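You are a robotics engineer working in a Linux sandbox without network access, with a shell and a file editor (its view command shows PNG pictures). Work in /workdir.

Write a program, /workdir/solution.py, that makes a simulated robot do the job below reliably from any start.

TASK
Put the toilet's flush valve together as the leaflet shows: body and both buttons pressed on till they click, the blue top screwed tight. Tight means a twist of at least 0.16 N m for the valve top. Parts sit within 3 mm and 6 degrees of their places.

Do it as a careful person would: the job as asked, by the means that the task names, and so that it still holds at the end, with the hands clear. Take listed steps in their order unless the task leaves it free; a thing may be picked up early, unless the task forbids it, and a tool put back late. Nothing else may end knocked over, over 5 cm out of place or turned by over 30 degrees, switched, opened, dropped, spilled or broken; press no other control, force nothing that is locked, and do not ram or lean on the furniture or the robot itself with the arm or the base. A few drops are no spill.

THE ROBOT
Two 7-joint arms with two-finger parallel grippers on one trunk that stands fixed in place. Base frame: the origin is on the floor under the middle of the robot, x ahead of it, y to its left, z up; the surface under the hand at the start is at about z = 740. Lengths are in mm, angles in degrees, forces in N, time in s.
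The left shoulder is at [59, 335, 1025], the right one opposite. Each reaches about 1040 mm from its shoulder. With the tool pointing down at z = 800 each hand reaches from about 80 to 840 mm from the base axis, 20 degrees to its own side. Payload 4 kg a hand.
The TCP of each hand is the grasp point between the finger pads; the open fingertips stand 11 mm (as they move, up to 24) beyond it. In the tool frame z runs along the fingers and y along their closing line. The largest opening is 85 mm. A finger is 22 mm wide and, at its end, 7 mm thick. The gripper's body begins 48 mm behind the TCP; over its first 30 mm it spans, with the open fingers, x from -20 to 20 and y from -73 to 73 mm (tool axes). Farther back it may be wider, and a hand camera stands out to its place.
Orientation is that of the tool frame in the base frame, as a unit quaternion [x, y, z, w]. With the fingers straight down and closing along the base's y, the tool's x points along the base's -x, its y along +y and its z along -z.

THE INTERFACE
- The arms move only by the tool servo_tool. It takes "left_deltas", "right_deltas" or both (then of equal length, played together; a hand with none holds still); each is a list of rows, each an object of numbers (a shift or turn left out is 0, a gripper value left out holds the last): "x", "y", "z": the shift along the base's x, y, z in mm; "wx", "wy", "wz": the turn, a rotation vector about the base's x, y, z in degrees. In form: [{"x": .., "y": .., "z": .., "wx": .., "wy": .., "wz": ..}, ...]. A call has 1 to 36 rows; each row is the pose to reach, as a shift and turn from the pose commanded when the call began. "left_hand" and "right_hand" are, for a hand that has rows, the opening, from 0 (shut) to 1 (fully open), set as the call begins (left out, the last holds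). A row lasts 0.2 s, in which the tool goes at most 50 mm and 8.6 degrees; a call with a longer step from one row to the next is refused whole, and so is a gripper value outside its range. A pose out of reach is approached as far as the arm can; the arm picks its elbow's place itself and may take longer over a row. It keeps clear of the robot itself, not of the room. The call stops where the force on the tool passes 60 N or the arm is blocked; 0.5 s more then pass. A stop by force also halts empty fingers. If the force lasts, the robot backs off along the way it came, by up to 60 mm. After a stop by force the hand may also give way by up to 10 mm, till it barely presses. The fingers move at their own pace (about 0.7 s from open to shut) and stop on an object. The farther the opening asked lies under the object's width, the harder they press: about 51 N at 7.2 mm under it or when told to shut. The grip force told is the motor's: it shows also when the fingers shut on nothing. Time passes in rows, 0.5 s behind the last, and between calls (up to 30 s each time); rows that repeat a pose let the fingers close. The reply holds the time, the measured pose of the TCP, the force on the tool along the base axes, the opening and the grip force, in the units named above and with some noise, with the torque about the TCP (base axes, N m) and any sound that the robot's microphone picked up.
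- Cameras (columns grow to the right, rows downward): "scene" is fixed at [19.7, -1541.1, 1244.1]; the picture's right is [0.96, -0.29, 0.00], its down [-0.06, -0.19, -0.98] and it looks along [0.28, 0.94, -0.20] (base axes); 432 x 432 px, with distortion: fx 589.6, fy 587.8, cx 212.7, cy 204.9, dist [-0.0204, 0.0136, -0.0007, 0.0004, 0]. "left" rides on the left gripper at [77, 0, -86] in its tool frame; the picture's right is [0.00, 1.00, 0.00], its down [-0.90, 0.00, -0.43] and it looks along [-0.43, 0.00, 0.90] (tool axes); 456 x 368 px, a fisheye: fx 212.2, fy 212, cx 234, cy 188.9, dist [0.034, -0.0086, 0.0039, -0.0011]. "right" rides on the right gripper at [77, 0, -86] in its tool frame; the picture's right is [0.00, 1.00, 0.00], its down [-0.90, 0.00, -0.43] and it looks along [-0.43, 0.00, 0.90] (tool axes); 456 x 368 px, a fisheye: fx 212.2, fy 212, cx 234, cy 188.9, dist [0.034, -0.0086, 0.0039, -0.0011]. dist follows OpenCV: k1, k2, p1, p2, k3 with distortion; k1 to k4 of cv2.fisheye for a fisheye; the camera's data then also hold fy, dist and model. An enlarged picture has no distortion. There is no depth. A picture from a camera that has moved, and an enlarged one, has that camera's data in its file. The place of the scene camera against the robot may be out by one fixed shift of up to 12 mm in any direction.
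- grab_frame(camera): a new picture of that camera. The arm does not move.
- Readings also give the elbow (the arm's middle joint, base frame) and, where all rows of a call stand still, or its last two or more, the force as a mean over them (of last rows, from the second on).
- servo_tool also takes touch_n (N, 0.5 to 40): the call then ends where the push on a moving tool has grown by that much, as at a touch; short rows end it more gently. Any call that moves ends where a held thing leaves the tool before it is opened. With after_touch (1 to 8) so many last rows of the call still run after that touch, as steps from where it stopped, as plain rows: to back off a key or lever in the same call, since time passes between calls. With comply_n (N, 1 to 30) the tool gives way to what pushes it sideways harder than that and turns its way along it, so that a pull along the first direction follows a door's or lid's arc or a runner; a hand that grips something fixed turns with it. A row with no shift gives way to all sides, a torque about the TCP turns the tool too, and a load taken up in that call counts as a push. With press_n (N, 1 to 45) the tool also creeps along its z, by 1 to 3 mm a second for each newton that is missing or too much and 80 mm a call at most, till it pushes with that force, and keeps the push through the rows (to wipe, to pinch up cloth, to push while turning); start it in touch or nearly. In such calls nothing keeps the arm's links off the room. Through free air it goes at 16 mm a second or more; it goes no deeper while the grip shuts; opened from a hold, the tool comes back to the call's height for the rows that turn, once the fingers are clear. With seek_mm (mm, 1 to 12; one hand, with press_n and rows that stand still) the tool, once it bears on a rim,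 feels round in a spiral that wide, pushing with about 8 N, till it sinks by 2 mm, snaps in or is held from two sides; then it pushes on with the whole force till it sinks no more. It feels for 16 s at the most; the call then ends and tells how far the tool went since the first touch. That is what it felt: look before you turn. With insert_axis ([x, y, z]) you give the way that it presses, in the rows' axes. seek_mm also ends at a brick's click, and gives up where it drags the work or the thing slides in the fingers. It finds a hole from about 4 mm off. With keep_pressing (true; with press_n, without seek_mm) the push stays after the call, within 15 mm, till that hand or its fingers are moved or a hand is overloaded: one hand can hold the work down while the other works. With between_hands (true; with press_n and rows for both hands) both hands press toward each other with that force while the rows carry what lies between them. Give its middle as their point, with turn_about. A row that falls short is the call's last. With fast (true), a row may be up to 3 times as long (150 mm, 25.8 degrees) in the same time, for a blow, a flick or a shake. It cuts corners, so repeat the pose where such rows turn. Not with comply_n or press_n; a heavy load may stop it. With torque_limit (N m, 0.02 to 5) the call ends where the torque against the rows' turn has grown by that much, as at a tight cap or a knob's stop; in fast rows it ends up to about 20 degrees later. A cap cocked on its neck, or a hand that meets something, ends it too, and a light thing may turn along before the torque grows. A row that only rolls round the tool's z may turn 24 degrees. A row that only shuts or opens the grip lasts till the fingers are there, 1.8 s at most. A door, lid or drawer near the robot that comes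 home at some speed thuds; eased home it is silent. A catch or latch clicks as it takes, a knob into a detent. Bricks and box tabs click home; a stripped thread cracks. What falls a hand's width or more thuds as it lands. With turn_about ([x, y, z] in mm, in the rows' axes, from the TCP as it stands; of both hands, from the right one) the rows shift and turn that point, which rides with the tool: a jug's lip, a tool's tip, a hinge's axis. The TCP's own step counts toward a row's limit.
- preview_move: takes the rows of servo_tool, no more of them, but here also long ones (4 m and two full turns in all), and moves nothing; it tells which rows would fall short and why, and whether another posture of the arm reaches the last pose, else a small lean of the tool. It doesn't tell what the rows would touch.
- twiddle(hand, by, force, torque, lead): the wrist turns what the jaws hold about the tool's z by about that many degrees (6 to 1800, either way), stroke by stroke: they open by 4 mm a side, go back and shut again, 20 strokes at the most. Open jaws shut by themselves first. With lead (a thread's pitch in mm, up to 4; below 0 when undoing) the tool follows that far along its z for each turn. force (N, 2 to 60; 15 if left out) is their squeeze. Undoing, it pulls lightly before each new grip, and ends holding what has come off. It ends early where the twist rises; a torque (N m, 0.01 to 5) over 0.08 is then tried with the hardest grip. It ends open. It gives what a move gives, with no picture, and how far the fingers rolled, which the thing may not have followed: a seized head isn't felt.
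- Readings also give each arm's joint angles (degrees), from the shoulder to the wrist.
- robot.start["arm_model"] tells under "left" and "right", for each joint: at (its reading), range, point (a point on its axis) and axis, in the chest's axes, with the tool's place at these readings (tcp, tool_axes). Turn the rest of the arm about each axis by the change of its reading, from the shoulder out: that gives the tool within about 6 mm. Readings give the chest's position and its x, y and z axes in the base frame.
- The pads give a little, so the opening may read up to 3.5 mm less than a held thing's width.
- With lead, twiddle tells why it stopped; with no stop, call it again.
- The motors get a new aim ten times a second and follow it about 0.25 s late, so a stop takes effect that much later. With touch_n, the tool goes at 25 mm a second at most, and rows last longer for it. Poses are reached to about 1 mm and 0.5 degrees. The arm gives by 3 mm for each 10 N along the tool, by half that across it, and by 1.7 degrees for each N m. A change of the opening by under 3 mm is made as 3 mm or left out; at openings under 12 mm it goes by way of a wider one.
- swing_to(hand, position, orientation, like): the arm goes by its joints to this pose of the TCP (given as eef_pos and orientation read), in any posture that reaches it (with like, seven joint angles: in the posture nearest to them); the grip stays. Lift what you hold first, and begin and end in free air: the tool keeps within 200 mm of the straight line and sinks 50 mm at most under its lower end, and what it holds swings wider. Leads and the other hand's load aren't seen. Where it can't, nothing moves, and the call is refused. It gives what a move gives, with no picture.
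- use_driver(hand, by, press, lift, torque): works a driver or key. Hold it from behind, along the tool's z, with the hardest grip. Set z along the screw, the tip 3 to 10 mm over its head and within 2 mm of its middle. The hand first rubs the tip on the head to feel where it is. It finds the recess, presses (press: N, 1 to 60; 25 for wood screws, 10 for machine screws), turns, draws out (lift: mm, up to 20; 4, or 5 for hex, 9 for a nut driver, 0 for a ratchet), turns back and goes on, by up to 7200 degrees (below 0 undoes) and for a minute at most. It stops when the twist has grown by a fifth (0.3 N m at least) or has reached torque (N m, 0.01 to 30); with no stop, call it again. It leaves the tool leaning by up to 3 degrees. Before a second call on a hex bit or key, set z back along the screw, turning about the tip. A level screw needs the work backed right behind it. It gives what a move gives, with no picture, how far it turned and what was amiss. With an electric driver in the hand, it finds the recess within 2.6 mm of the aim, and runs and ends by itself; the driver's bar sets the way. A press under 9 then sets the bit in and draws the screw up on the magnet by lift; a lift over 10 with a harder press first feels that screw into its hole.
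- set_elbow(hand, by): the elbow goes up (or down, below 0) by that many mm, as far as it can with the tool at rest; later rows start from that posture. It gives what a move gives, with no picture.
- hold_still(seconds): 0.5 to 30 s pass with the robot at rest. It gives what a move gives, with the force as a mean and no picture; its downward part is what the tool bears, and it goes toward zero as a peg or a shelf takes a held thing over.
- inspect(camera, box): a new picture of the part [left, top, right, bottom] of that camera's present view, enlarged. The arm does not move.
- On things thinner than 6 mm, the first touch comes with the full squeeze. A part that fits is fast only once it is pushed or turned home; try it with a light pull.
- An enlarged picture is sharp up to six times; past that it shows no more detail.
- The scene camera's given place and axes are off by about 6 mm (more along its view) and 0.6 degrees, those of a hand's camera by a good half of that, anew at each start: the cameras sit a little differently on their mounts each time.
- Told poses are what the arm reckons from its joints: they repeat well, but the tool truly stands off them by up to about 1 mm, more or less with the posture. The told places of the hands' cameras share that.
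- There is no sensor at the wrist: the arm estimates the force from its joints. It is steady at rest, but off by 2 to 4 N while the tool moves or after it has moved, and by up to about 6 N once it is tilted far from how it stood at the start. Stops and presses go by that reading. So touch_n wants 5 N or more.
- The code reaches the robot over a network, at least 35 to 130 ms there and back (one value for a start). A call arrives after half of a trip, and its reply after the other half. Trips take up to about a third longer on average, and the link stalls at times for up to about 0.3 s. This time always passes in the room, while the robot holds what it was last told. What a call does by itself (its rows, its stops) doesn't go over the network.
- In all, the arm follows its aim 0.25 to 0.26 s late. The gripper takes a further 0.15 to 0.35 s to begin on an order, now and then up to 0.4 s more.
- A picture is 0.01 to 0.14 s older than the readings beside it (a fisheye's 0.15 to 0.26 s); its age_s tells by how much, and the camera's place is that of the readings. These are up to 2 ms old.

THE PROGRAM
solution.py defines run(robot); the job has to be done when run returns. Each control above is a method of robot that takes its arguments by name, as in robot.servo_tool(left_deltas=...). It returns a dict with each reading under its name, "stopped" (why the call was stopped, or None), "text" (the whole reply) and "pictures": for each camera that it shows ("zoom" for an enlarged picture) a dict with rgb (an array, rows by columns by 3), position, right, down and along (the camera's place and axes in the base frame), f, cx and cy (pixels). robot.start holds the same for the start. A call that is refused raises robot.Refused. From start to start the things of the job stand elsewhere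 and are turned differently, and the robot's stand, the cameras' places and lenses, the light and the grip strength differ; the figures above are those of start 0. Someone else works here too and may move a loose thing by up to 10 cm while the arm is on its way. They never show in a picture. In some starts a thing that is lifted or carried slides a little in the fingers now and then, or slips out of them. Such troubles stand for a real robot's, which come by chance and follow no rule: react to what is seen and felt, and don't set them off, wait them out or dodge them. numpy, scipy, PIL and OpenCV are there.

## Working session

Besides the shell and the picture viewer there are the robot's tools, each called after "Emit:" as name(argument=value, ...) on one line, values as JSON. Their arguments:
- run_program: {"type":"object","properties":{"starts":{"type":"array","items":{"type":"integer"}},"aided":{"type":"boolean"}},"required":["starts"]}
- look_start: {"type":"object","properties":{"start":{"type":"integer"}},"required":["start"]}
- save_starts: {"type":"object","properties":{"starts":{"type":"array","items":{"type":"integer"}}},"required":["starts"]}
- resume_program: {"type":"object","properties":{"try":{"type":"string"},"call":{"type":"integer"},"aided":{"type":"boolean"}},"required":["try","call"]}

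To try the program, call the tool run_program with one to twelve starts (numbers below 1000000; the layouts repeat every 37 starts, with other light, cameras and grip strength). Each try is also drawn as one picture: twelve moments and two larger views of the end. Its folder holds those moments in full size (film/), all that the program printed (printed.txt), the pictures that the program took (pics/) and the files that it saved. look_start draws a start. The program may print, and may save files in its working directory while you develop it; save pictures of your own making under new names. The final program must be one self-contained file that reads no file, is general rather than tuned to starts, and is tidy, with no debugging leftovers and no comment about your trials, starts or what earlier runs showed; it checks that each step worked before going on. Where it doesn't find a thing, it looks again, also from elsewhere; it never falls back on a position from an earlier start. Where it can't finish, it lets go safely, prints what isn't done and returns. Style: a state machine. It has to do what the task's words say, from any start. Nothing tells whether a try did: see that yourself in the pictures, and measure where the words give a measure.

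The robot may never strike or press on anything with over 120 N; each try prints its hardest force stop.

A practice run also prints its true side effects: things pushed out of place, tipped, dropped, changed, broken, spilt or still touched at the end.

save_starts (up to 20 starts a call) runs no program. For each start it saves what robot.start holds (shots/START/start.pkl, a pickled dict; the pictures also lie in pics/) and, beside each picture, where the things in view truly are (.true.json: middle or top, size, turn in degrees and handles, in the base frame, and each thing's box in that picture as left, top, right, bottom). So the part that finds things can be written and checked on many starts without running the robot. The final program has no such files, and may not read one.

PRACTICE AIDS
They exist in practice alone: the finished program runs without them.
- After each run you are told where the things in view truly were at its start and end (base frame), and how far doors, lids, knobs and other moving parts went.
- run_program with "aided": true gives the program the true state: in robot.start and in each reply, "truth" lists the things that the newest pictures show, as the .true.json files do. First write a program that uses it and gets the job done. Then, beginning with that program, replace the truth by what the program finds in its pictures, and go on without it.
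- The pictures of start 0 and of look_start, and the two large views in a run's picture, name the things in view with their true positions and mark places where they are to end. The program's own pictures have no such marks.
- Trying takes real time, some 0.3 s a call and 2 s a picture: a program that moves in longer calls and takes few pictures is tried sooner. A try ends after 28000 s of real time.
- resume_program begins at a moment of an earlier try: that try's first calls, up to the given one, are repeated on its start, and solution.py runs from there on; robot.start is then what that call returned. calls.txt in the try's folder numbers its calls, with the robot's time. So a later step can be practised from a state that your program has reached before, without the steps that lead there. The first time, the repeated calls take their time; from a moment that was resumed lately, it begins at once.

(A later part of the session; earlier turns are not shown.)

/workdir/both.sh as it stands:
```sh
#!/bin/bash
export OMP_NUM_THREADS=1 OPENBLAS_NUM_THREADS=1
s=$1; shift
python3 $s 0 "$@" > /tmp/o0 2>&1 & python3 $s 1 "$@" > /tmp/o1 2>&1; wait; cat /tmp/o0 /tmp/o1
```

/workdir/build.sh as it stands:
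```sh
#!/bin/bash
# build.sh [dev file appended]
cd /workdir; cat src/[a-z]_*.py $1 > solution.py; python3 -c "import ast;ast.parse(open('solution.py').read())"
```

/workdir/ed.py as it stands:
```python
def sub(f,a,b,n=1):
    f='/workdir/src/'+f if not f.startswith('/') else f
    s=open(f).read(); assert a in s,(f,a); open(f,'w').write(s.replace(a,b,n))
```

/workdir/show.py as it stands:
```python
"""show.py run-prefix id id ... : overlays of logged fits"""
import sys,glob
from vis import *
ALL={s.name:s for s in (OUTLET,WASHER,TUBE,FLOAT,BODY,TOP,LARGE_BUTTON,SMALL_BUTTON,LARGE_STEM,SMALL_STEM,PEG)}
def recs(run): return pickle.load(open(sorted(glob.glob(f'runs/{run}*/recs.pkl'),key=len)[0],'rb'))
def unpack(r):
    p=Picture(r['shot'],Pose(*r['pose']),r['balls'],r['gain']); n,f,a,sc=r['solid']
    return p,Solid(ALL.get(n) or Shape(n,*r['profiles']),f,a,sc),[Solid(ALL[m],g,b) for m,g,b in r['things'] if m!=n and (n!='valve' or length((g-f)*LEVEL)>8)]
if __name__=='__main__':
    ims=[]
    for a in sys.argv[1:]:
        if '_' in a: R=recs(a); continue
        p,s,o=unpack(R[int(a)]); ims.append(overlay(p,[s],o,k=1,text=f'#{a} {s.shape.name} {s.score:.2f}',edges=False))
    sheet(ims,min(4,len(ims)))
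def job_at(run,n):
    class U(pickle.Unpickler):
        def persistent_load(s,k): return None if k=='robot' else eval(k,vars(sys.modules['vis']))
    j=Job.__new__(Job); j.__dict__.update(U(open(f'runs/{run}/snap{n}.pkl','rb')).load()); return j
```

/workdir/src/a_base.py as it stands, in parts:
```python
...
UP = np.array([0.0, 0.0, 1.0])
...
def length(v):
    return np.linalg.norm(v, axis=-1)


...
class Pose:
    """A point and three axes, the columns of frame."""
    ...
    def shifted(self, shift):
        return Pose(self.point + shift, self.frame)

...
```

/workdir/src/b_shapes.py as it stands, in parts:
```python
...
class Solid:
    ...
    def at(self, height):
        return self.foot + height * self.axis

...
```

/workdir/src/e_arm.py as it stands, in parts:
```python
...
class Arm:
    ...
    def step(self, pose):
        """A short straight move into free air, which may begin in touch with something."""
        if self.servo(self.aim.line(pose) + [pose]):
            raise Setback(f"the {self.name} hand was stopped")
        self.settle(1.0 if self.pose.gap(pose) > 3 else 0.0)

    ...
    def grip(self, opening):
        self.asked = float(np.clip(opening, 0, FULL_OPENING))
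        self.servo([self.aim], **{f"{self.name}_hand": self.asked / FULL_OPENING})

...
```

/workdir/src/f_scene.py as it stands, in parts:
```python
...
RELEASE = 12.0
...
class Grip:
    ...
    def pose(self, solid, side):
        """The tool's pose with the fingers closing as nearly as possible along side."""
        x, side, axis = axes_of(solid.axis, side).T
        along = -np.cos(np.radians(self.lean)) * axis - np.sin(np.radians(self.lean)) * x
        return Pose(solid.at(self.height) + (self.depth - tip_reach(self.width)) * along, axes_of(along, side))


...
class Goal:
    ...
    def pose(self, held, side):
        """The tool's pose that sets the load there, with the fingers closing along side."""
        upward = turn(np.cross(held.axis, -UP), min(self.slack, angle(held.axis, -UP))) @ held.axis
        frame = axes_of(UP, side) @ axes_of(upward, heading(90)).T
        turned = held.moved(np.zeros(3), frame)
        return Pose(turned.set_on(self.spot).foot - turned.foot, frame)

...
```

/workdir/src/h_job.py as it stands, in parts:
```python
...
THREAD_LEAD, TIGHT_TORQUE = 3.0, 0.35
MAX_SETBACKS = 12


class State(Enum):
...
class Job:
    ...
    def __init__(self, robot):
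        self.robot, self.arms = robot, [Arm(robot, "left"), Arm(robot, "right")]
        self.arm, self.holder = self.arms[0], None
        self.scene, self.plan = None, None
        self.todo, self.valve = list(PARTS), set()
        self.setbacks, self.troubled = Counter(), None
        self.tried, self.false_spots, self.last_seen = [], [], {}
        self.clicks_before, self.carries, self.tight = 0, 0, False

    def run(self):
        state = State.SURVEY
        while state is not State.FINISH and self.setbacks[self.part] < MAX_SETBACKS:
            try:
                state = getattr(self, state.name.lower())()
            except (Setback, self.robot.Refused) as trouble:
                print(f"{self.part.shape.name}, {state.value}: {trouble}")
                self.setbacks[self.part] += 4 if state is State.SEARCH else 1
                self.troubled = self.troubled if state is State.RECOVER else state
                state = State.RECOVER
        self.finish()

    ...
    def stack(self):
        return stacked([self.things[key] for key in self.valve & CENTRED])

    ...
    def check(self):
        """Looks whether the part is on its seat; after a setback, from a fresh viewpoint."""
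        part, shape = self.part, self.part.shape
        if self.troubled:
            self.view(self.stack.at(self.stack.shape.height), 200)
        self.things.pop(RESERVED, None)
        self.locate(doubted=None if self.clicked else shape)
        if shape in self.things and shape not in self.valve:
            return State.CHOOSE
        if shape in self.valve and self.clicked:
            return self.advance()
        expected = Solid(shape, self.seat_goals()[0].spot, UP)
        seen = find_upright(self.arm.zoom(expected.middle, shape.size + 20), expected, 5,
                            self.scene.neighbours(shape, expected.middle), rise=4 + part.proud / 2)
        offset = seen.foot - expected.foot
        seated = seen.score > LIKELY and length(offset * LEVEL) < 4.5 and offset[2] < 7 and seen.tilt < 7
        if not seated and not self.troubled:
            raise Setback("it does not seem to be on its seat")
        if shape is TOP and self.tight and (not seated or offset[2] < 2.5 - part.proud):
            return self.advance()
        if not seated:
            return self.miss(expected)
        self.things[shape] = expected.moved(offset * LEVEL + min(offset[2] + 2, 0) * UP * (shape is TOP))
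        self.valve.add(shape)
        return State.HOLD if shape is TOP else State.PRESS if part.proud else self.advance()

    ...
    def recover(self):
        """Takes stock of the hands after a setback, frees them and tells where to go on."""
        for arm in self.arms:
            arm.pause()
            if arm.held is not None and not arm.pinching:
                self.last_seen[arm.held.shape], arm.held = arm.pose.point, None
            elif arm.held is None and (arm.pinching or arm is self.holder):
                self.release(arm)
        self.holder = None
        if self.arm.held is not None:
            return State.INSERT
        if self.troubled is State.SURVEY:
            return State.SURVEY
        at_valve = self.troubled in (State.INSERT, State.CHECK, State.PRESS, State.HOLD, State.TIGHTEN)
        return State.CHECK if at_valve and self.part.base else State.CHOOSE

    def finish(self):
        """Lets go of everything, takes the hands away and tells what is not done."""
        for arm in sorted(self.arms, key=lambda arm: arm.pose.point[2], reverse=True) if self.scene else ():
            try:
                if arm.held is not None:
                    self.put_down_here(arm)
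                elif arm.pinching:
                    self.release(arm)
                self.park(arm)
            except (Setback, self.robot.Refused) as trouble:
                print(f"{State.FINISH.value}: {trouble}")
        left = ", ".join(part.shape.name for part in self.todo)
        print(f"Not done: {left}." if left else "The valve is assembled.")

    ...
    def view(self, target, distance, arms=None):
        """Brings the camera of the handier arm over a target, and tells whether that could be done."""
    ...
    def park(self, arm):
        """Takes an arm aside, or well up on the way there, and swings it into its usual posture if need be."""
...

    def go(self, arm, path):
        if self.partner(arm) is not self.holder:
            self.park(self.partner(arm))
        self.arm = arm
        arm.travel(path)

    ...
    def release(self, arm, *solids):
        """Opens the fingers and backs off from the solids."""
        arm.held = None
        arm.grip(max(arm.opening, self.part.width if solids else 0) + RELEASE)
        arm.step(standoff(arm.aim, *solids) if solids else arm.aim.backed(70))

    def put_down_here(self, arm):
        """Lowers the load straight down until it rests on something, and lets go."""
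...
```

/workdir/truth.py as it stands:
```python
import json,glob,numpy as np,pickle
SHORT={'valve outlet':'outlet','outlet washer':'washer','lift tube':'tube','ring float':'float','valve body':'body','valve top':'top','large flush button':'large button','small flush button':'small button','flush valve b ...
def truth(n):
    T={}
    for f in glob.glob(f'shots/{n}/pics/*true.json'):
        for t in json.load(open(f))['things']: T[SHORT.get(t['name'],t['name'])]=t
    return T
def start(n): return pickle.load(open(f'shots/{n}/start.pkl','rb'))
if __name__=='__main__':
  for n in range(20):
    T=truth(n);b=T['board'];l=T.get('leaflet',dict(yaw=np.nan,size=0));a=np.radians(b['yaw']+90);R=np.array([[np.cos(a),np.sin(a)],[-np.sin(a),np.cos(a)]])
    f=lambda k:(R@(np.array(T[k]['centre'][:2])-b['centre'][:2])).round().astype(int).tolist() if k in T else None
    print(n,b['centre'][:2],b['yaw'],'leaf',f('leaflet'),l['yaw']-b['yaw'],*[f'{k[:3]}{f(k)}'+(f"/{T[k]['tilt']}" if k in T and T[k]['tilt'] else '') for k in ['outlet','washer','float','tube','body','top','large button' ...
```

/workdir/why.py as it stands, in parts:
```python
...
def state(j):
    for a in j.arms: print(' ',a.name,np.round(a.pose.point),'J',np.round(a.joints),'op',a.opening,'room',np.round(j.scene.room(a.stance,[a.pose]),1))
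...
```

View /workdir/m.png

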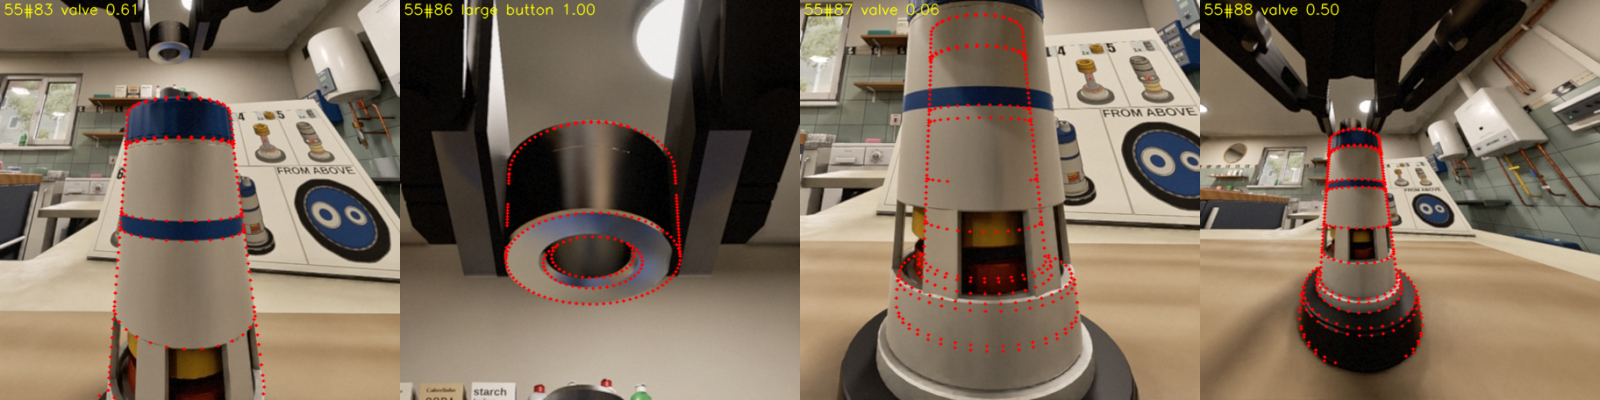

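```bash
cd /workdir && cat > t22.py <<'E'
from show import *
R=recs('025_start55')
for i in (83,86,87,88):
    r=R[i]; p=Pose(*r['pose']); 
    b=r['balls']; print(i,'cam',np.round(p.point),'tipball',np.round(b[0,:3]), 'gap',np.round(length(b[0,:3]-b[(len(b)-7)//2,:3]),1), r['truth'] and r['truth']['centre'])
E
python3 t22.py; ls runs/025_start55/film; ls runs/025_start55/pics | tail -24 | head -12
```

```text
83 cam [556.  75. 843.] tipball [648.   3. 928.] gap 33.0 None
86 cam [556.  73. 843.] tipball [647.   1. 929.] gap 33.0 [634.0, -8.0, 921.0]
87 cam [519. 111. 810.] tipball [616.  46. 897.] gap 45.0 None
88 cam [519. 111. 810.] tipball [616.  46. 897.] gap 45.0 None
00_0s.png
01_25s.png
02_49s.png
03_75s.png
04_101s.png
05_129s.png
06_164s.png
07_211s.png
08_261s.png
09_408s.png
10_508s.png
11_606s.png
345_zoom.json
345_zoom.png
346_zoom.json
346_zoom.png
350_zoom.json
350_zoom.png
358_zoom.json
358_zoom.png
359_zoom.json
359_zoom.png
361_zoom.json
361_zoom.png
```

```bash
cd /workdir && python3 - <<'E'
from ed import sub
sub('h_job.py','''        """Opens the fingers and backs off from the solids."""
        arm.held = None
        arm.grip(max(arm.opening, self.part.width if solids else 0) + RELEASE)
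''','''        """Opens the fingers, lifts them off whatever they bear on and backs off from the solids."""
        arm.held = None
        arm.grip(max(arm.opening, self.part.width if solids else 0) + RELEASE)
        arm.step(arm.aim.shifted(8 * UP))
''')
sub('h_job.py','''MAX_SETBACKS = 12
''','''MAX_SETBACKS = 20
''')
sub('h_job.py','''        self.setbacks, self.troubled = Counter(), None
''','''        self.setbacks, self.troubles, self.troubled = Counter(), [], None
''')
sub('h_job.py','''                print(f"{self.part.shape.name}, {state.value}: {trouble}")
                self.setbacks[self.part] += 4 if state is State.SEARCH else 1
''','''                self.troubles.append(f"{self.part.shape.name}, {state.value}: {trouble}")
                print(self.troubles[-1])
                self.setbacks[self.part] += 6 if state is State.SEARCH else 1
''')
sub('h_job.py','''        """Looks whether the part is on its seat; after a setback, from a fresh viewpoint."""
        part, shape = self.part, self.part.shape
        if self.troubled:
            self.view(self.stack.at(self.stack.shape.height), 200)
''','''        """Looks whether the part is on its seat; after a setback, from a fresh viewpoint."""
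        part, shape, summit = self.part, self.part.shape, self.stack.at(self.stack.shape.height)
        if self.troubled or length(self.arm.pose.point - summit) > 130:
            self.view(summit, 200)
''')
sub('h_job.py','''        """Takes stock of the hands after a setback, frees them and tells where to go on."""
''','''        """Frees the hands after a setback and tells where to go on. If it has come before, the arms begin afresh."""
''')
sub('h_job.py','''        if self.troubled is State.SURVEY:
            return State.SURVEY
        at_valve''','''        if self.troubled is State.SURVEY:
            return State.SURVEY
        if self.troubles[-1] in self.troubles[-3:-1]:
            self.withdraw()
        at_valve''')
sub('h_job.py','''        """Lets go of everything, takes the hands away and tells what is not done."""
        for arm in sorted(self.arms, key=lambda arm: arm.pose.point[2], reverse=True) if self.scene else ():
            try:
                if arm.held is not None:
                    self.put_down_here(arm)
                elif arm.pinching:
                    self.release(arm)
                self.park(arm)
            except (Setback, self.robot.Refused) as trouble:
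                print(f"{State.FINISH.value}: {trouble}")
        left =''','''        """Takes the hands away and tells what is not done."""
        if self.scene:
            self.withdraw()
        left =''')
sub('h_job.py','''    def go(self, arm, path):
''','''    def withdraw(self):
        """Lets go of everything and parks the arms, the higher one first, as far as that can be done."""
        for arm in sorted(self.arms, key=lambda arm: arm.pose.point[2], reverse=True):
            try:
                if arm.held is not None:
                    self.put_down_here(arm)
                elif arm.pinching:
                    self.release(arm)
                self.park(arm)
            except (Setback, self.robot.Refused) as trouble:
                print(f"withdrawing: {trouble}")

    def go(self, arm, path):
''')
E
./build.sh dev_log.py; cat src/g_finding.py
```

```text
# ------------------------------------------------------------------------------------------------ finding parts

REVERSIBLE = (WASHER, FLOAT)
WOOD = np.array([165.0, 135.0, 100.0])
SURE, LIKELY, FAINT = 0.48, 0.33, 0.24


def white_balance(picture, board):
    """Gains that take a camera's colour cast out, from the colour of the board."""
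    spots = board.world(lattice([120, 250, 0], [10, 10, 1]))
    gains = WOOD / (np.median(picture.rgb[picture.cells(spots)], axis=0) + 1)
    return np.clip(gains / gains.prod() ** (1 / 3), 0.88, 1.12)


def likelihood(picture, shape, spots, known):
    """For spots, how rich the picture is around them in edges and in a shape's colours, apart from known solids."""
    cells = picture.cells(spots)
    sizes = 1.7 * shape.size * picture.focal[0] / np.maximum(picture.pose.local(spots)[:, 2], 100)
    windows = np.int32(1.3 ** np.rint(np.log(sizes) / np.log(1.3))) | 1
    unknown = np.ones(picture.extent[::-1], np.uint8)
    for solid in known:
        if picture.shows(solid.skin).any():
            hull = cv2.convexHull(np.int32(picture.project(solid.skin)))
            cv2.polylines(cv2.fillConvexPoly(unknown, hull, 0), [hull], True, 0, 7)

    def share(image):
        means = {window: cv2.blur(np.float32(image) * unknown, (window, window))[cells] for window in set(windows)}
        return sum(mean * (windows == window) for window, mean in means.items())

    edges = np.mean([np.sqrt(ramp(share(gaps < 1) * windows, 0, 2.5)) for gaps in picture.edge_gaps], axis=0)
    colours = [np.sqrt(ramp(share(picture.colours[colour]), 0, 0.4)) for colour in set(shape.paint[2])]
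    return edges * (0.2 + np.prod(colours, axis=0) ** (1 / len(colours))) * picture.shows(spots) * unknown[cells]


def resting_poses(shape, spot):
    """The ways in which a shape may stand, lean or lie at a spot."""
    slender = shape.height > 2.5 * shape.radius
    tilts = (0, 24, 48, 72, 93, 180) if slender else (0, 15, 32, 90, 160, 180)
    tilts = [tilt for tilt in tilts if tilt < 120 or shape not in REVERSIBLE]
    spacing = 15 if slender else 26
    counts = [max(1, round(360 / spacing * np.sin(np.radians(tilt)))) for tilt in tilts]
    return [Solid(shape, spot, turn(heading(360 * index / count), tilt) @ UP).set_on(spot)
            for tilt, count in zip(tilts, counts) for index in range(count)]


def wobbled(solid, by):
    """A solid as it is, and turned a little in the ways that its pose of rest allows."""
    spins = (0,) if abs(solid.axis[2]) > 0.99 else (0, -by, by)
    tips = (0, -by, by) if 0.2 < abs(solid.axis[2]) < 0.99 else (0,)
    turns = [turn(UP, spin) @ turn(across(solid.axis), tip) for spin, tip in product(spins, tips)]
    return [solid.moved(solid.middle - turned @ solid.middle, turned) for turned in turns]


def soft(residuals, limit):
    """Residuals that level off, for what is likely but not certain."""
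    residuals = np.atleast_1d(residuals)
    return residuals / np.sqrt(1 + residuals @ residuals / limit ** 2)


def at_rest(low, high, propped):
    """A prior for a solid that rests between two heights: likely standing or lying flat, unless it may be propped."""
    def prior(solid):
        bottom, rise = solid.skin[:, 2].min(), solid.axis[2]
        slope = -0.1 if solid.shape is TUBE else 0.0
        lean = solid.axis[:2] / 0.006 if abs(rise) > 0.7 else [(rise - slope) / 0.02, 0]
        return np.concatenate([soft((bottom - np.clip(bottom, low, high)) / 1.0, 5),
                               soft(lean, 3.8 if propped else 5), [3.0 * (rise < -0.7)]])
    return prior


def near(expected, spread, tilt):
    """A prior for a solid near an expected one; spread is along x, y and z, tilt in degrees."""
    return lambda solid: np.concatenate([(solid.foot - expected.foot) / spread,
                                         np.degrees(solid.axis - expected.axis) / tilt])


def in_hand(tool, expected):
    """A prior for a load: centred between the pads, and likely but not certain to be as it was gripped."""
    def prior(solid):
        held = tool.take(solid)
        return np.concatenate([[held.middle[1] / 0.3, held.axis[1] / 0.008],
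                               soft((held.middle - expected.middle) / 2, 3),
                               soft((held.axis - expected.axis) / 0.03, 3)])
    return prior


def find_loose(arm, scene, shape, spot, reach, known=()):
    """The best match for a loose part within reach of a spot, in any pose of rest or in one of the known poses.

    A picture tells the distance poorly, so the match is moved along the line of sight onto the ground that fits it.
    """
    low, high, propped = scene.ground(shape, spot)
    picture = arm.zoom(spot, shape.size + reach + 4)
    prior, others = at_rest(low, high, propped), scene.neighbours(shape, spot)
    guesses = resting_poses(shape, spot * LEVEL + (low + high) / 2 * UP)
    rough = slide(picture, guesses, (reach, reach, (high - low) / 2), others, 8, 0.06)
    solid = best_of([*(fit(picture, wobbled(guess, 7), (off, off, 2), prior, others, 1, 0.03) for guess, off in rough),
                     *(fit(picture, [guess], (reach, reach, 0), prior, others, tries=2) for guess in known)])
    solid = best_of([solid, fit(picture, wobbled(solid, 4), (4, 4, 4), prior, others, 3, 0.02)])
    if shape in REVERSIBLE and solid.axis[2] < 0:
        solid = replace(solid, foot=solid.at(shape.height), axis=-solid.axis)
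    sight, bottom = unit(solid.middle - picture.eye), solid.skin[:, 2].min()
    grounds = [solid.moved((np.clip(bottom, z - 0.8, z + 0.8) - bottom) / min(sight[2], -0.5) * sight)
               for z in ((low, high) if solid.tilt < 3 and high <= BOARD_Z else (np.clip(bottom, low, high),))]
    return min(grounds, key=lambda stood: length(stood.foot - solid.foot)
               + 20 * ((scene.off_board(stood.foot) < 0) != (stood.foot[2] > (TABLE_Z + BOARD_Z) / 2)))


def find_upright(picture, expected, reach, others, rise=0):
    """The best match for an upright solid within reach of where it is expected, and within rise of that height."""
    return fit(picture, [expected], (reach, reach, rise), near(expected, [reach, reach, rise + 0.5], rise + 0.5),
               others, grain=0.015)


def find_stems(picture, top, others):
    """The two stems on the valve's top, the large one first."""
    centre = top.at(TOP.height)
    guesses = [Solid(LARGE_STEM, centre + 12 * heading(yaw), UP) for yaw in range(0, 360, 15)]
    large = find_upright(picture, fit(picture, guesses, (2, 2, 0), near(guesses[0], [30, 30, 0.5], 0.5), others),
                         2, others)
    small = Solid(SMALL_STEM, centre - 16 * unit((large.foot - centre) * LEVEL), UP)
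    seen = find_upright(picture, small, 1.5, [large, *others])
    return large, seen if seen.score > SURE else small


def find_load(arm):
    """What an arm holds, in its tool's axes: as it was gripped, unless the camera clearly shows that it has shifted.

    A picture tells the distance poorly, so that is settled by taking a load to slide downward sooner than sideways.
    """
    tool, middle, prior = arm.pose, arm.held.middle, in_hand(arm.pose, arm.held)
    turns = [turn(heading(90), degrees) for degrees in (0, 12, -12, 25, -25, 40, -40)]
    guesses = [tool.place(arm.held.moved(middle - turned @ middle, turned)) for turned in turns]
    picture = arm.zoom(tool.world(middle), arm.held.shape.size + 14)
    seen = best_of([fit(picture, guesses, (8, 8, 8), prior), fit(picture, guesses[:1], (2, 2, 2), prior, grain=0.015)])
    sight = unit(seen.middle - picture.eye)
    weighted = sight * [2, 2, 0.25]
    too_far = np.clip(weighted @ (seen.middle - tool.world(middle)) / (weighted @ sight + 0.25), -3, 3)
    seen = tool.take(seen.moved(-too_far * sight))
    shift = tool.frame @ (seen.foot - arm.held.foot)
    shifted = length(shift * [1, 1, 0.6]) > 1.8 or angle(seen.axis, arm.held.axis) > 4
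    return seen if shifted and seen.score > FAINT else arm.held
```

```bash
cd /workdir && cat src/d_vision.py
```

```text
# ------------------------------------------------------------------------------------------------------ vision

BINS = 8


class Camera:
    """A fisheye or, for an enlarged picture, a pinhole camera at a pose: right, down and along."""

    def __init__(self, shot, pose):
        self.pose, self.eye = pose, pose.point
        self.focal = np.array([shot["f"], shot.get("fy", shot["f"])])
        self.centre = np.array([shot["cx"], shot["cy"]])
        self.fisheye = shot["dist"] if shot.get("model") == "fisheye" else None
        self.extent = np.array(shot["rgb"].shape[1::-1])

    def project(self, points):
        local = self.pose.local(points)
        if self.fisheye is None:
            return local[..., :2] / np.maximum(local[..., 2:], 1e-3) * self.focal + self.centre
        off = np.maximum(np.hypot(local[..., 0], local[..., 1]), 1e-9)
        theta = np.minimum(np.arctan2(off, local[..., 2]), 1.4)
        return local[..., :2] * (theta * self.bending(theta) / off)[..., None] * self.focal + self.centre

    def bending(self, theta):
        return np.polyval([*self.fisheye[::-1], 1], theta ** 2)

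    def ray(self, pixels):
        xy = (pixels - self.centre) / self.focal
        ahead = np.ones(xy.shape[:-1] + (1,))
        if self.fisheye is not None:
            bent = theta = np.maximum(length(xy), 1e-9)[..., None]
            for _ in range(4):
                theta = bent / self.bending(theta)
            xy, ahead = xy / bent * np.sin(theta), np.cos(theta)
        return unit(np.concatenate([xy, ahead], -1) @ self.pose.frame.T)

    def scale(self, point):
        """Pixels for a millimetre at a point."""
        depth = length(point - self.eye) if self.fisheye is not None else self.pose.local(point)[2]
        return self.focal[0] / max(depth, 1)

    def cells(self, points):
        """The row and column at which points fall, kept inside the picture."""
        pixels = np.clip(self.project(points) + 0.5, 0, self.extent - 1).astype(int)
        return pixels[..., 1], pixels[..., 0]


def pose_of(shot):
    return Pose(np.array(shot["position"], float), np.column_stack([shot["right"], shot["down"], shot["along"]]))


class Picture(Camera):
    """A hand camera's picture, with its edges and colour maps. The balls (x, y, z, radius) are the hand."""

    def __init__(self, shot, pose, balls=(), gain=1.0):
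        super().__init__(shot, pose)
        self.rgb, self.gain, self.balls = shot["rgb"].astype(np.float32), gain, balls

    @cached_property
    def free(self):
        """How far each pixel sees before it meets the hand; zero outside the lens's circle."""
        rays = self.ray(np.indices(self.extent[::-1] // 4 + 1)[::-1].transpose(1, 2, 0) * 4.0)
        free = np.where(rays @ self.pose.along > 0.48, 1e4, 0)
        for *centre, radius in self.balls:
            offset = centre - self.eye
            if length(offset) > 1.5 * radius:
                covered = rays @ offset > np.sqrt(offset @ offset - radius ** 2)
                free[covered] = np.minimum(free[covered], length(offset))
        rows, columns = (np.indices(self.extent[::-1]) + 2) // 4
        return free[np.minimum(rows, len(free) - 1), np.minimum(columns, free.shape[1] - 1)]

    def shows(self, points):
        rows, columns = self.cells(points)
        inside = (rows > 1) & (columns > 1) & (rows < self.extent[1] - 2) & (columns < self.extent[0] - 2)
        return inside & (self.free[rows, columns] > length(points - self.eye))

    def trace(self, points, directions):
        """Where curve points fall in the picture, and the normals of the curve there."""
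        pixels = self.project(points)
        along = unit(self.project(points + 0.05 * directions) - pixels)
        return pixels, along[:, ::-1] * [1, -1]

    @cached_property
    def edges(self):
        """Edge points to a fraction of a pixel, and their normals."""
        image = cv2.GaussianBlur(self.rgb, (0, 0), 0.8 if self.fisheye is not None else 1.2)
        gx, gy = cv2.Sobel(image, -1, 1, 0) / 8, cv2.Sobel(image, -1, 0, 1) / 8
        xx, xy, yy = (gx * gx).mean(-1), (gx * gy).mean(-1), (gy * gy).mean(-1)
        strength = np.sqrt((xx + yy + np.hypot(xx - yy, 2 * xy)) / 2)
        slope = np.arctan2(2 * xy, xx - yy) / 2
        nx, ny = np.cos(slope), np.sin(slope)
        y, x = np.indices(strength.shape, np.float32)
        ahead, behind = (cv2.remap(strength, x + s * nx, y + s * ny, cv2.INTER_LINEAR) for s in (1, -1))
        contrast = strength / (image.mean(-1) + 60)
        ridge = (strength > ahead) & (strength >= behind) & (contrast > np.clip(3.5 * np.median(contrast), 0.015, 0.03))
        _, labels, stats, _ = cv2.connectedComponentsWithStats(np.uint8(ridge))
        keep = (labels > 0) & (stats[labels, cv2.CC_STAT_AREA] >= 8)
        normals = np.column_stack([nx[keep], ny[keep]])
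        offset = (behind - ahead)[keep] / (2 * (ahead + behind - 2 * strength)[keep])
        return np.column_stack([x[keep], y[keep]]) + offset[:, None] * normals, normals

    @cached_property
    def edge_tree(self):
        return cKDTree(self.edges[0])

    @cached_property
    def edge_gaps(self):
        """For each band of directions, the distance from every pixel to the nearest edge that runs that way."""
        points, normals = self.edges
        x, y = np.clip(np.rint(points).astype(int), 0, self.extent - 1).T
        gaps = []
        for band in range(BINS):
            alike = abs(normals @ heading(180 * band / BINS)[:2]) > np.cos(0.9 * np.pi / BINS)
            blank = np.ones(self.extent[::-1], np.uint8)
            blank[y[alike], x[alike]] = 0
            gaps.append(cv2.distanceTransform(blank, cv2.DIST_L2, 3))
        return np.array(gaps)

    @cached_property
    def tones(self):
        """The logarithms of red, green and blue, with the camera's colour cast taken out."""
        return np.log(cv2.GaussianBlur(self.rgb, (0, 0), 0.7) * self.gain + 6).transpose(2, 0, 1)

    @cached_property
    def colours(self):
        """For each of the parts' colours, how much every pixel looks like it."""
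        r, g, b = self.tones
        red, yellow = r - g, g - b
        grey = ramp(red + yellow, 0.42, 0.25) * ramp(red + yellow, -0.55, -0.35)
        return np.array([ramp(red, 0.35, 0.55) * ramp(yellow, 0.1, 0.3),
                         ramp(yellow, 0.55, 0.8) * ramp(red, 0.55, 0.4),
                         ramp(red + yellow, -0.1, -0.35),
                         grey * ramp(g, np.log(45), np.log(85)),
                         grey * ramp(g, np.log(240), np.log(150)),
                         grey * ramp(g, np.log(150), np.log(95))])

    def agreement(self, sketch, slack, shifts=np.zeros((1, 3))):
        """How well the picture bears out a sketch's edges (within slack pixels) and colours, for each shift.

        Edges count by their length in the picture, and for less where many of them run the same way.
        """
        _, normals = self.trace(sketch.points, sketch.directions)
        bands = np.rint(np.arctan2(normals[:, 1], normals[:, 0]) / np.pi * BINS).astype(int) % BINS
        lengths = length(self.project(sketch.points + sketch.directions) - self.project(sketch.points)) + 1e-6
        weights = lengths / np.sqrt(np.bincount(bands, lengths)[bands])
        gaps = self.edge_gaps[(bands, *self.cells(sketch.points + shifts[:, None]))]
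        paint = self.colours[(sketch.colours, *self.cells(sketch.spots + shifts[:, None]))]
        paint = [paint[:, sketch.colours == colour].mean(-1) for colour in set(sketch.colours)]
        edges = ramp(gaps, 1.5 * slack, 0.5 * slack) @ weights / (weights.sum() + 1e-6)
        return sketch.fullness * edges * (0.3 + 0.7 * np.mean(paint or [0.6], axis=0))

    def pair(self, pixels, normals, gate):
        """Matches curve points with the edge points that are nearest to them and to no other curve."""
        points, edge_normals = self.edges
        if min(len(points), len(pixels)) < 8:
            return np.zeros(0, int), np.zeros((0, 2))
        _, nearest = self.edge_tree.query(pixels, min(len(points), int(6 * gate) + 6))
        offsets = points[nearest] - pixels[:, None]
        cost = np.where(abs((edge_normals[nearest] * normals[:, None]).sum(-1)) > 0.93, length(offsets), np.inf)
        rows = np.flatnonzero(cost.min(1) < gate + 1)
        chosen = nearest[rows, cost[rows].argmin(1)]
        gap = abs(((points[chosen] - pixels[rows]) * normals[rows]).sum(-1))
        _, rivals = cKDTree(pixels).query(points[chosen], 4)
        rival_gap = abs(((points[chosen, None] - pixels[rivals]) * normals[rivals]).sum(-1))
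        alike = abs((normals[rivals] * normals[rows, None]).sum(-1)) > 0.93
        keep = ~(alike & (rival_gap < gap[:, None] - 0.7) & (rival_gap < 0.6 * gap[:, None])).any(1)
        return rows[keep], points[chosen[keep]]

    def register(self, sketch, prior, gates):
        """The shift and rotation that lay a sketch on the picture's edges.

        prior(shift, rotation) gives further residuals, in standard deviations; gates are shrinking pixel distances.
        """
        pivot = sketch.points.sum(axis=0) / max(len(sketch.points), 1)

        def motion(values):
            rotation = rotation_of(values[3:])
            return pivot + values[:3] - rotation @ pivot, rotation

        def residuals(values):
            shift, rotation = motion(values)
            gaps = ((self.project(sketch.points[rows] @ rotation.T + shift) - targets) * normals[rows]).sum(-1)
            return np.concatenate([gaps * weights, prior(shift, rotation)])

        values = np.zeros(6)
        for gate in gates:
            shift, rotation = motion(values)
            pixels, normals = self.trace(sketch.points @ rotation.T + shift, sketch.directions @ rotation.T)
            rows, targets = self.pair(pixels, normals, gate)
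            gaps = ((pixels[rows] - targets) * normals[rows]).sum(-1)
            weights = np.clip(1 - (gaps / gate) ** 2, 0, 1) * 30 / gate / np.sqrt(max(len(rows), 50))
            now = residuals(values)
            jacobian = np.column_stack([(residuals(values + step) - now) / 1e-3 for step in 1e-3 * np.eye(6)])
            values = values - np.linalg.solve(jacobian.T @ jacobian + 0.02 * np.eye(6), jacobian.T @ now)
        return motion(values)


@dataclass
class Sketch:
    """What a thing should look like: points on its edges with their directions, and spots with their colours.

    Its fullness falls below one where too little of the thing is in view to tell.
    """
    points: np.ndarray
    directions: np.ndarray
    spots: np.ndarray = field(default_factory=lambda: np.zeros((0, 3)))
    colours: np.ndarray = field(default_factory=lambda: np.zeros(0, int))
    fullness: float = 1.0

    def thinned(self):
        every = len(self.points) // 120 + 1
        return Sketch(self.points[::every], self.directions[::every], self.spots[::3], self.colours[::3], self.fullness)


def sketch_of(picture, solid, others=()):
    frame = axes_of(solid.axis, np.cross(solid.axis, picture.eye - solid.foot))
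    eye = (picture.eye - solid.foot) @ frame
    points, directions = solid.shape.outline(eye)
    spots, normals, colours = solid.shape.paint
    facing = (normals * unit(eye - spots)).sum(-1) > 0.2
    spots, colours = spots[facing], colours[facing]
    both = solid.foot + np.vstack([points, spots]) @ frame.T
    seen = picture.shows(both)
    for other in (solid, *others):
        seen &= ~other.hides(both, picture.eye)
    on_edge, on_spot = np.split(seen, [len(points)])
    return Sketch(both[:len(points)][on_edge], directions[on_edge] @ frame.T, both[len(points):][on_spot],
                  colours[on_spot], min(on_edge.sum() / 120, 1))


def refine(picture, solid, off, prior, others):
    """Draws a solid that may be off by so much onto the picture's edges, and scores it."""
    wide = max(4.0, off * picture.scale(solid.middle))
    for gates in (np.geomspace(wide, 2.5, 6), np.geomspace(2.5, 1.3, 4)):
        solid = solid.moved(*picture.register(sketch_of(picture, solid, others),
                                              lambda *motion: prior(solid.moved(*motion)), gates))
    score = picture.agreement(sketch_of(picture, solid, others), 1.5)[0]
    return replace(solid, score=score / (1 + (np.square(prior(solid)).sum() / 40) ** 2))


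def best_of(solids):
    return max(solids, key=lambda solid: solid.score)


def slide(picture, guesses, reach, others, count, grain):
    """The best few places for guessed solids within reach along x, y and z, each with how far it may be off.

    The places tried lie apart by grain, a share of the solid's size.
    """
    ranked = []
    for guess in guesses:
        scale = picture.scale(guess.middle)
        step = max(1.5 / scale, grain * guess.shape.size, reach[0] / 14)
        sight = unit(guess.middle - picture.eye)
        shifts = lattice(reach, [step, step, max(step, 2, reach[2] / 6)])
        shifts[:, :2] += shifts[:, 2:] * sight[:2] / min(sight[2], -0.5)
        scores = picture.agreement(sketch_of(picture, guess, others).thinned(), step * scale, shifts) + 1e-6
        ranked += [(replace(guess.moved(shifts[best]), score=scores[best]), 1.7 * step)
                   for best in peaks(scores, shifts, max(1, count // len(guesses)), 1.5 * step)]
    return sorted(ranked, key=lambda match: -match[0].score)[:count]


def fit(picture, guesses, reach, prior, others=(), tries=6, grain=0.06):
    """The best match among guessed solids, slid and then refined; prior(solid) gives residuals in deviations."""
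    return best_of(refine(picture, solid, off, prior, others)
                   for solid, off in slide(picture, guesses, reach, others, tries, grain))


def find_pads(picture, tool, opening):
    """How sure it is that a picture shows the finger pads, and how far they seem shifted from where they are."""
    points, directions = pad_outline(opening)
    sketch = Sketch(tool.world(points), directions @ tool.frame.T)
    shifts = lattice([12, 12, 16], [1, 1, 2]) @ picture.pose.frame.T
    scores = picture.agreement(sketch, picture.scale(tool.point), shifts) + 1e-6
    results = []
    for start in shifts[peaks(scores, shifts, 4, 2.5)]:
        shift, _ = picture.register(replace(sketch, points=sketch.points + start),
                                    lambda _, turned: 1e5 * (turned - np.eye(3)).ravel(), np.geomspace(8, 1.5, 8))
        results.append((picture.agreement(sketch, 1.5, (start + shift)[None])[0] / 0.72, start + shift))
    return max(results, key=lambda result: result[0])


# -------------------------------------------------------------------------------------------- board and leaflet

LEAFLET_SLOPE = heading(0) * np.cos(np.radians(62)) + UP * np.sin(np.radians(62))
LEAFLET_DRAWINGS = [(160, 48, 13, 30), (80, 48, 13, 30), (-20, 70, 22, 52), (-140, 68, 51, 51), (160, 180, 34, 23),
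                    (80, 168, 30, 20), (0, 163, 19, 14), (-78, 165, 23, 16), (-157, 190, 15, 40), (134, 128, 12, 9),
                    (160, 96, 13, 10), (80, 225, 17, 10), (-78, 221, 13, 15), (0, 215, 6, 21)]


def board_border():
    """Points on the board's edges and the directions that lead off it."""
    corners = np.array([[1, 1, 0], [-1, 1, 0], [-1, -1, 0], [1, -1, 0]]) * [*BOARD_HALF, 0]
    points, directions = join([segment(a, b, 25) for a, b in zip(corners, np.roll(corners, -1, 0))])
    return points, np.cross(directions, UP)


def drawing_borders():
    """Points round the leaflet's drawings and the directions that lead off them, from the middle of its lower edge."""
    face = np.array([heading(90), LEAFLET_SLOPE])
    rings = [(circle(1, 0, 18 / max(a, b))[0][:, :2], np.array([u, v]), np.array([a, b]))
             for u, v, a, b in LEAFLET_DRAWINGS]
    return join([((middle + ring * half) @ face + 2 * UP, unit(ring / half) @ face) for ring, middle, half in rings])


def find_plate(pictures, border, guess, reach, step):
    """How clearly a border is darker inside than outside, at its best pose near a guess. reach, step: x, y, yaw."""
    points, outward = border

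    def contrast(moves, gap):
        total, count = np.zeros(len(moves)), np.zeros(len(moves))
        for yaw, picture in product(np.unique(moves[:, 2]), pictures):
            these = moves[:, 2] == yaw
            origins, frame = guess.world(moves[these] * LEVEL)[:, None], turn(UP, yaw) @ guess.frame
            inner, outer = (origins + (points + side * outward) @ frame.T for side in (-gap, gap))
            seen = picture.shows(outer) & picture.shows(inner)
            rise = picture.tones[2][picture.cells(outer)] - picture.tones[2][picture.cells(inner)]
            total[these] += (np.clip(rise / 0.3, -1, 1) * seen).sum(-1)
            count[these] += seen.sum(-1)
        return total / (count + 0.25 * len(points))

    moves = lattice(reach, step)
    results = []
    for move in moves[peaks(contrast(moves, 0.8 * step[0]) + 1, moves / step, 6, 2)]:
        for share in (0.5, 0.5, 0.25, 0.25, 0.12):
            near = move + lattice([2, 2, 2], [1, 1, 1]) * step * share
            scores = contrast(near, max(3.5, 1.2 * share * step[0]))
            move = near[scores.argmax()]
        results.append((scores.max(), Pose(guess.world(move * LEVEL), turn(UP, move[2]) @ guess.frame)))
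    return max(results, key=lambda result: result[0])
```

```bash
cd /workdir; time ./both.sh fake.py "[0,3,4,5,7,12,16,18]"
```

```text
0 was:r0 tub:r0 flo:l0 bod:l60 top:l0 hold:l sma:r0 lar:r0  250s cpu8
4 was:r0 tub:l0 flo:l0 bod:l75 top:l0 hold:l sma:r-75/4 lar:l-20  276s cpu13
7 swing swing was:l0 tub:l0 flo:l0 bod:r-60 swing top:r0 hold:r sma:l-75/4 lar:l0 swing  272s cpu10
16 was:r0 tub:l20 flo:l0 bod:l-60 top:r45 hold:r swing sma:l20/4 lar:l20/4  264s cpu8
3 swing was:r0 tub:l0 flo:l0 bod:l-60 top:l0 hold:l sma:r0 lar:r0  253s cpu8
5 was:r0 tub:r0 flo:r0 bod:r75 top:r-20 hold:r swing sma:r0 lar:r0  256s cpu8
12 swing was:r0 tub:r60 flo:r0 bod:r75 swing top:l0 hold:l sma:r0 lar:r0  265s cpu16
18 swing out:r20 relay was:l0 tub:l45 flo:l20 bod:l60 top:r0 hold:r swing sma:l0 lar:r0 !JOINTS  283s cpu8
real	0m40.527s
user	1m18.279s
sys	0m1.561s
```

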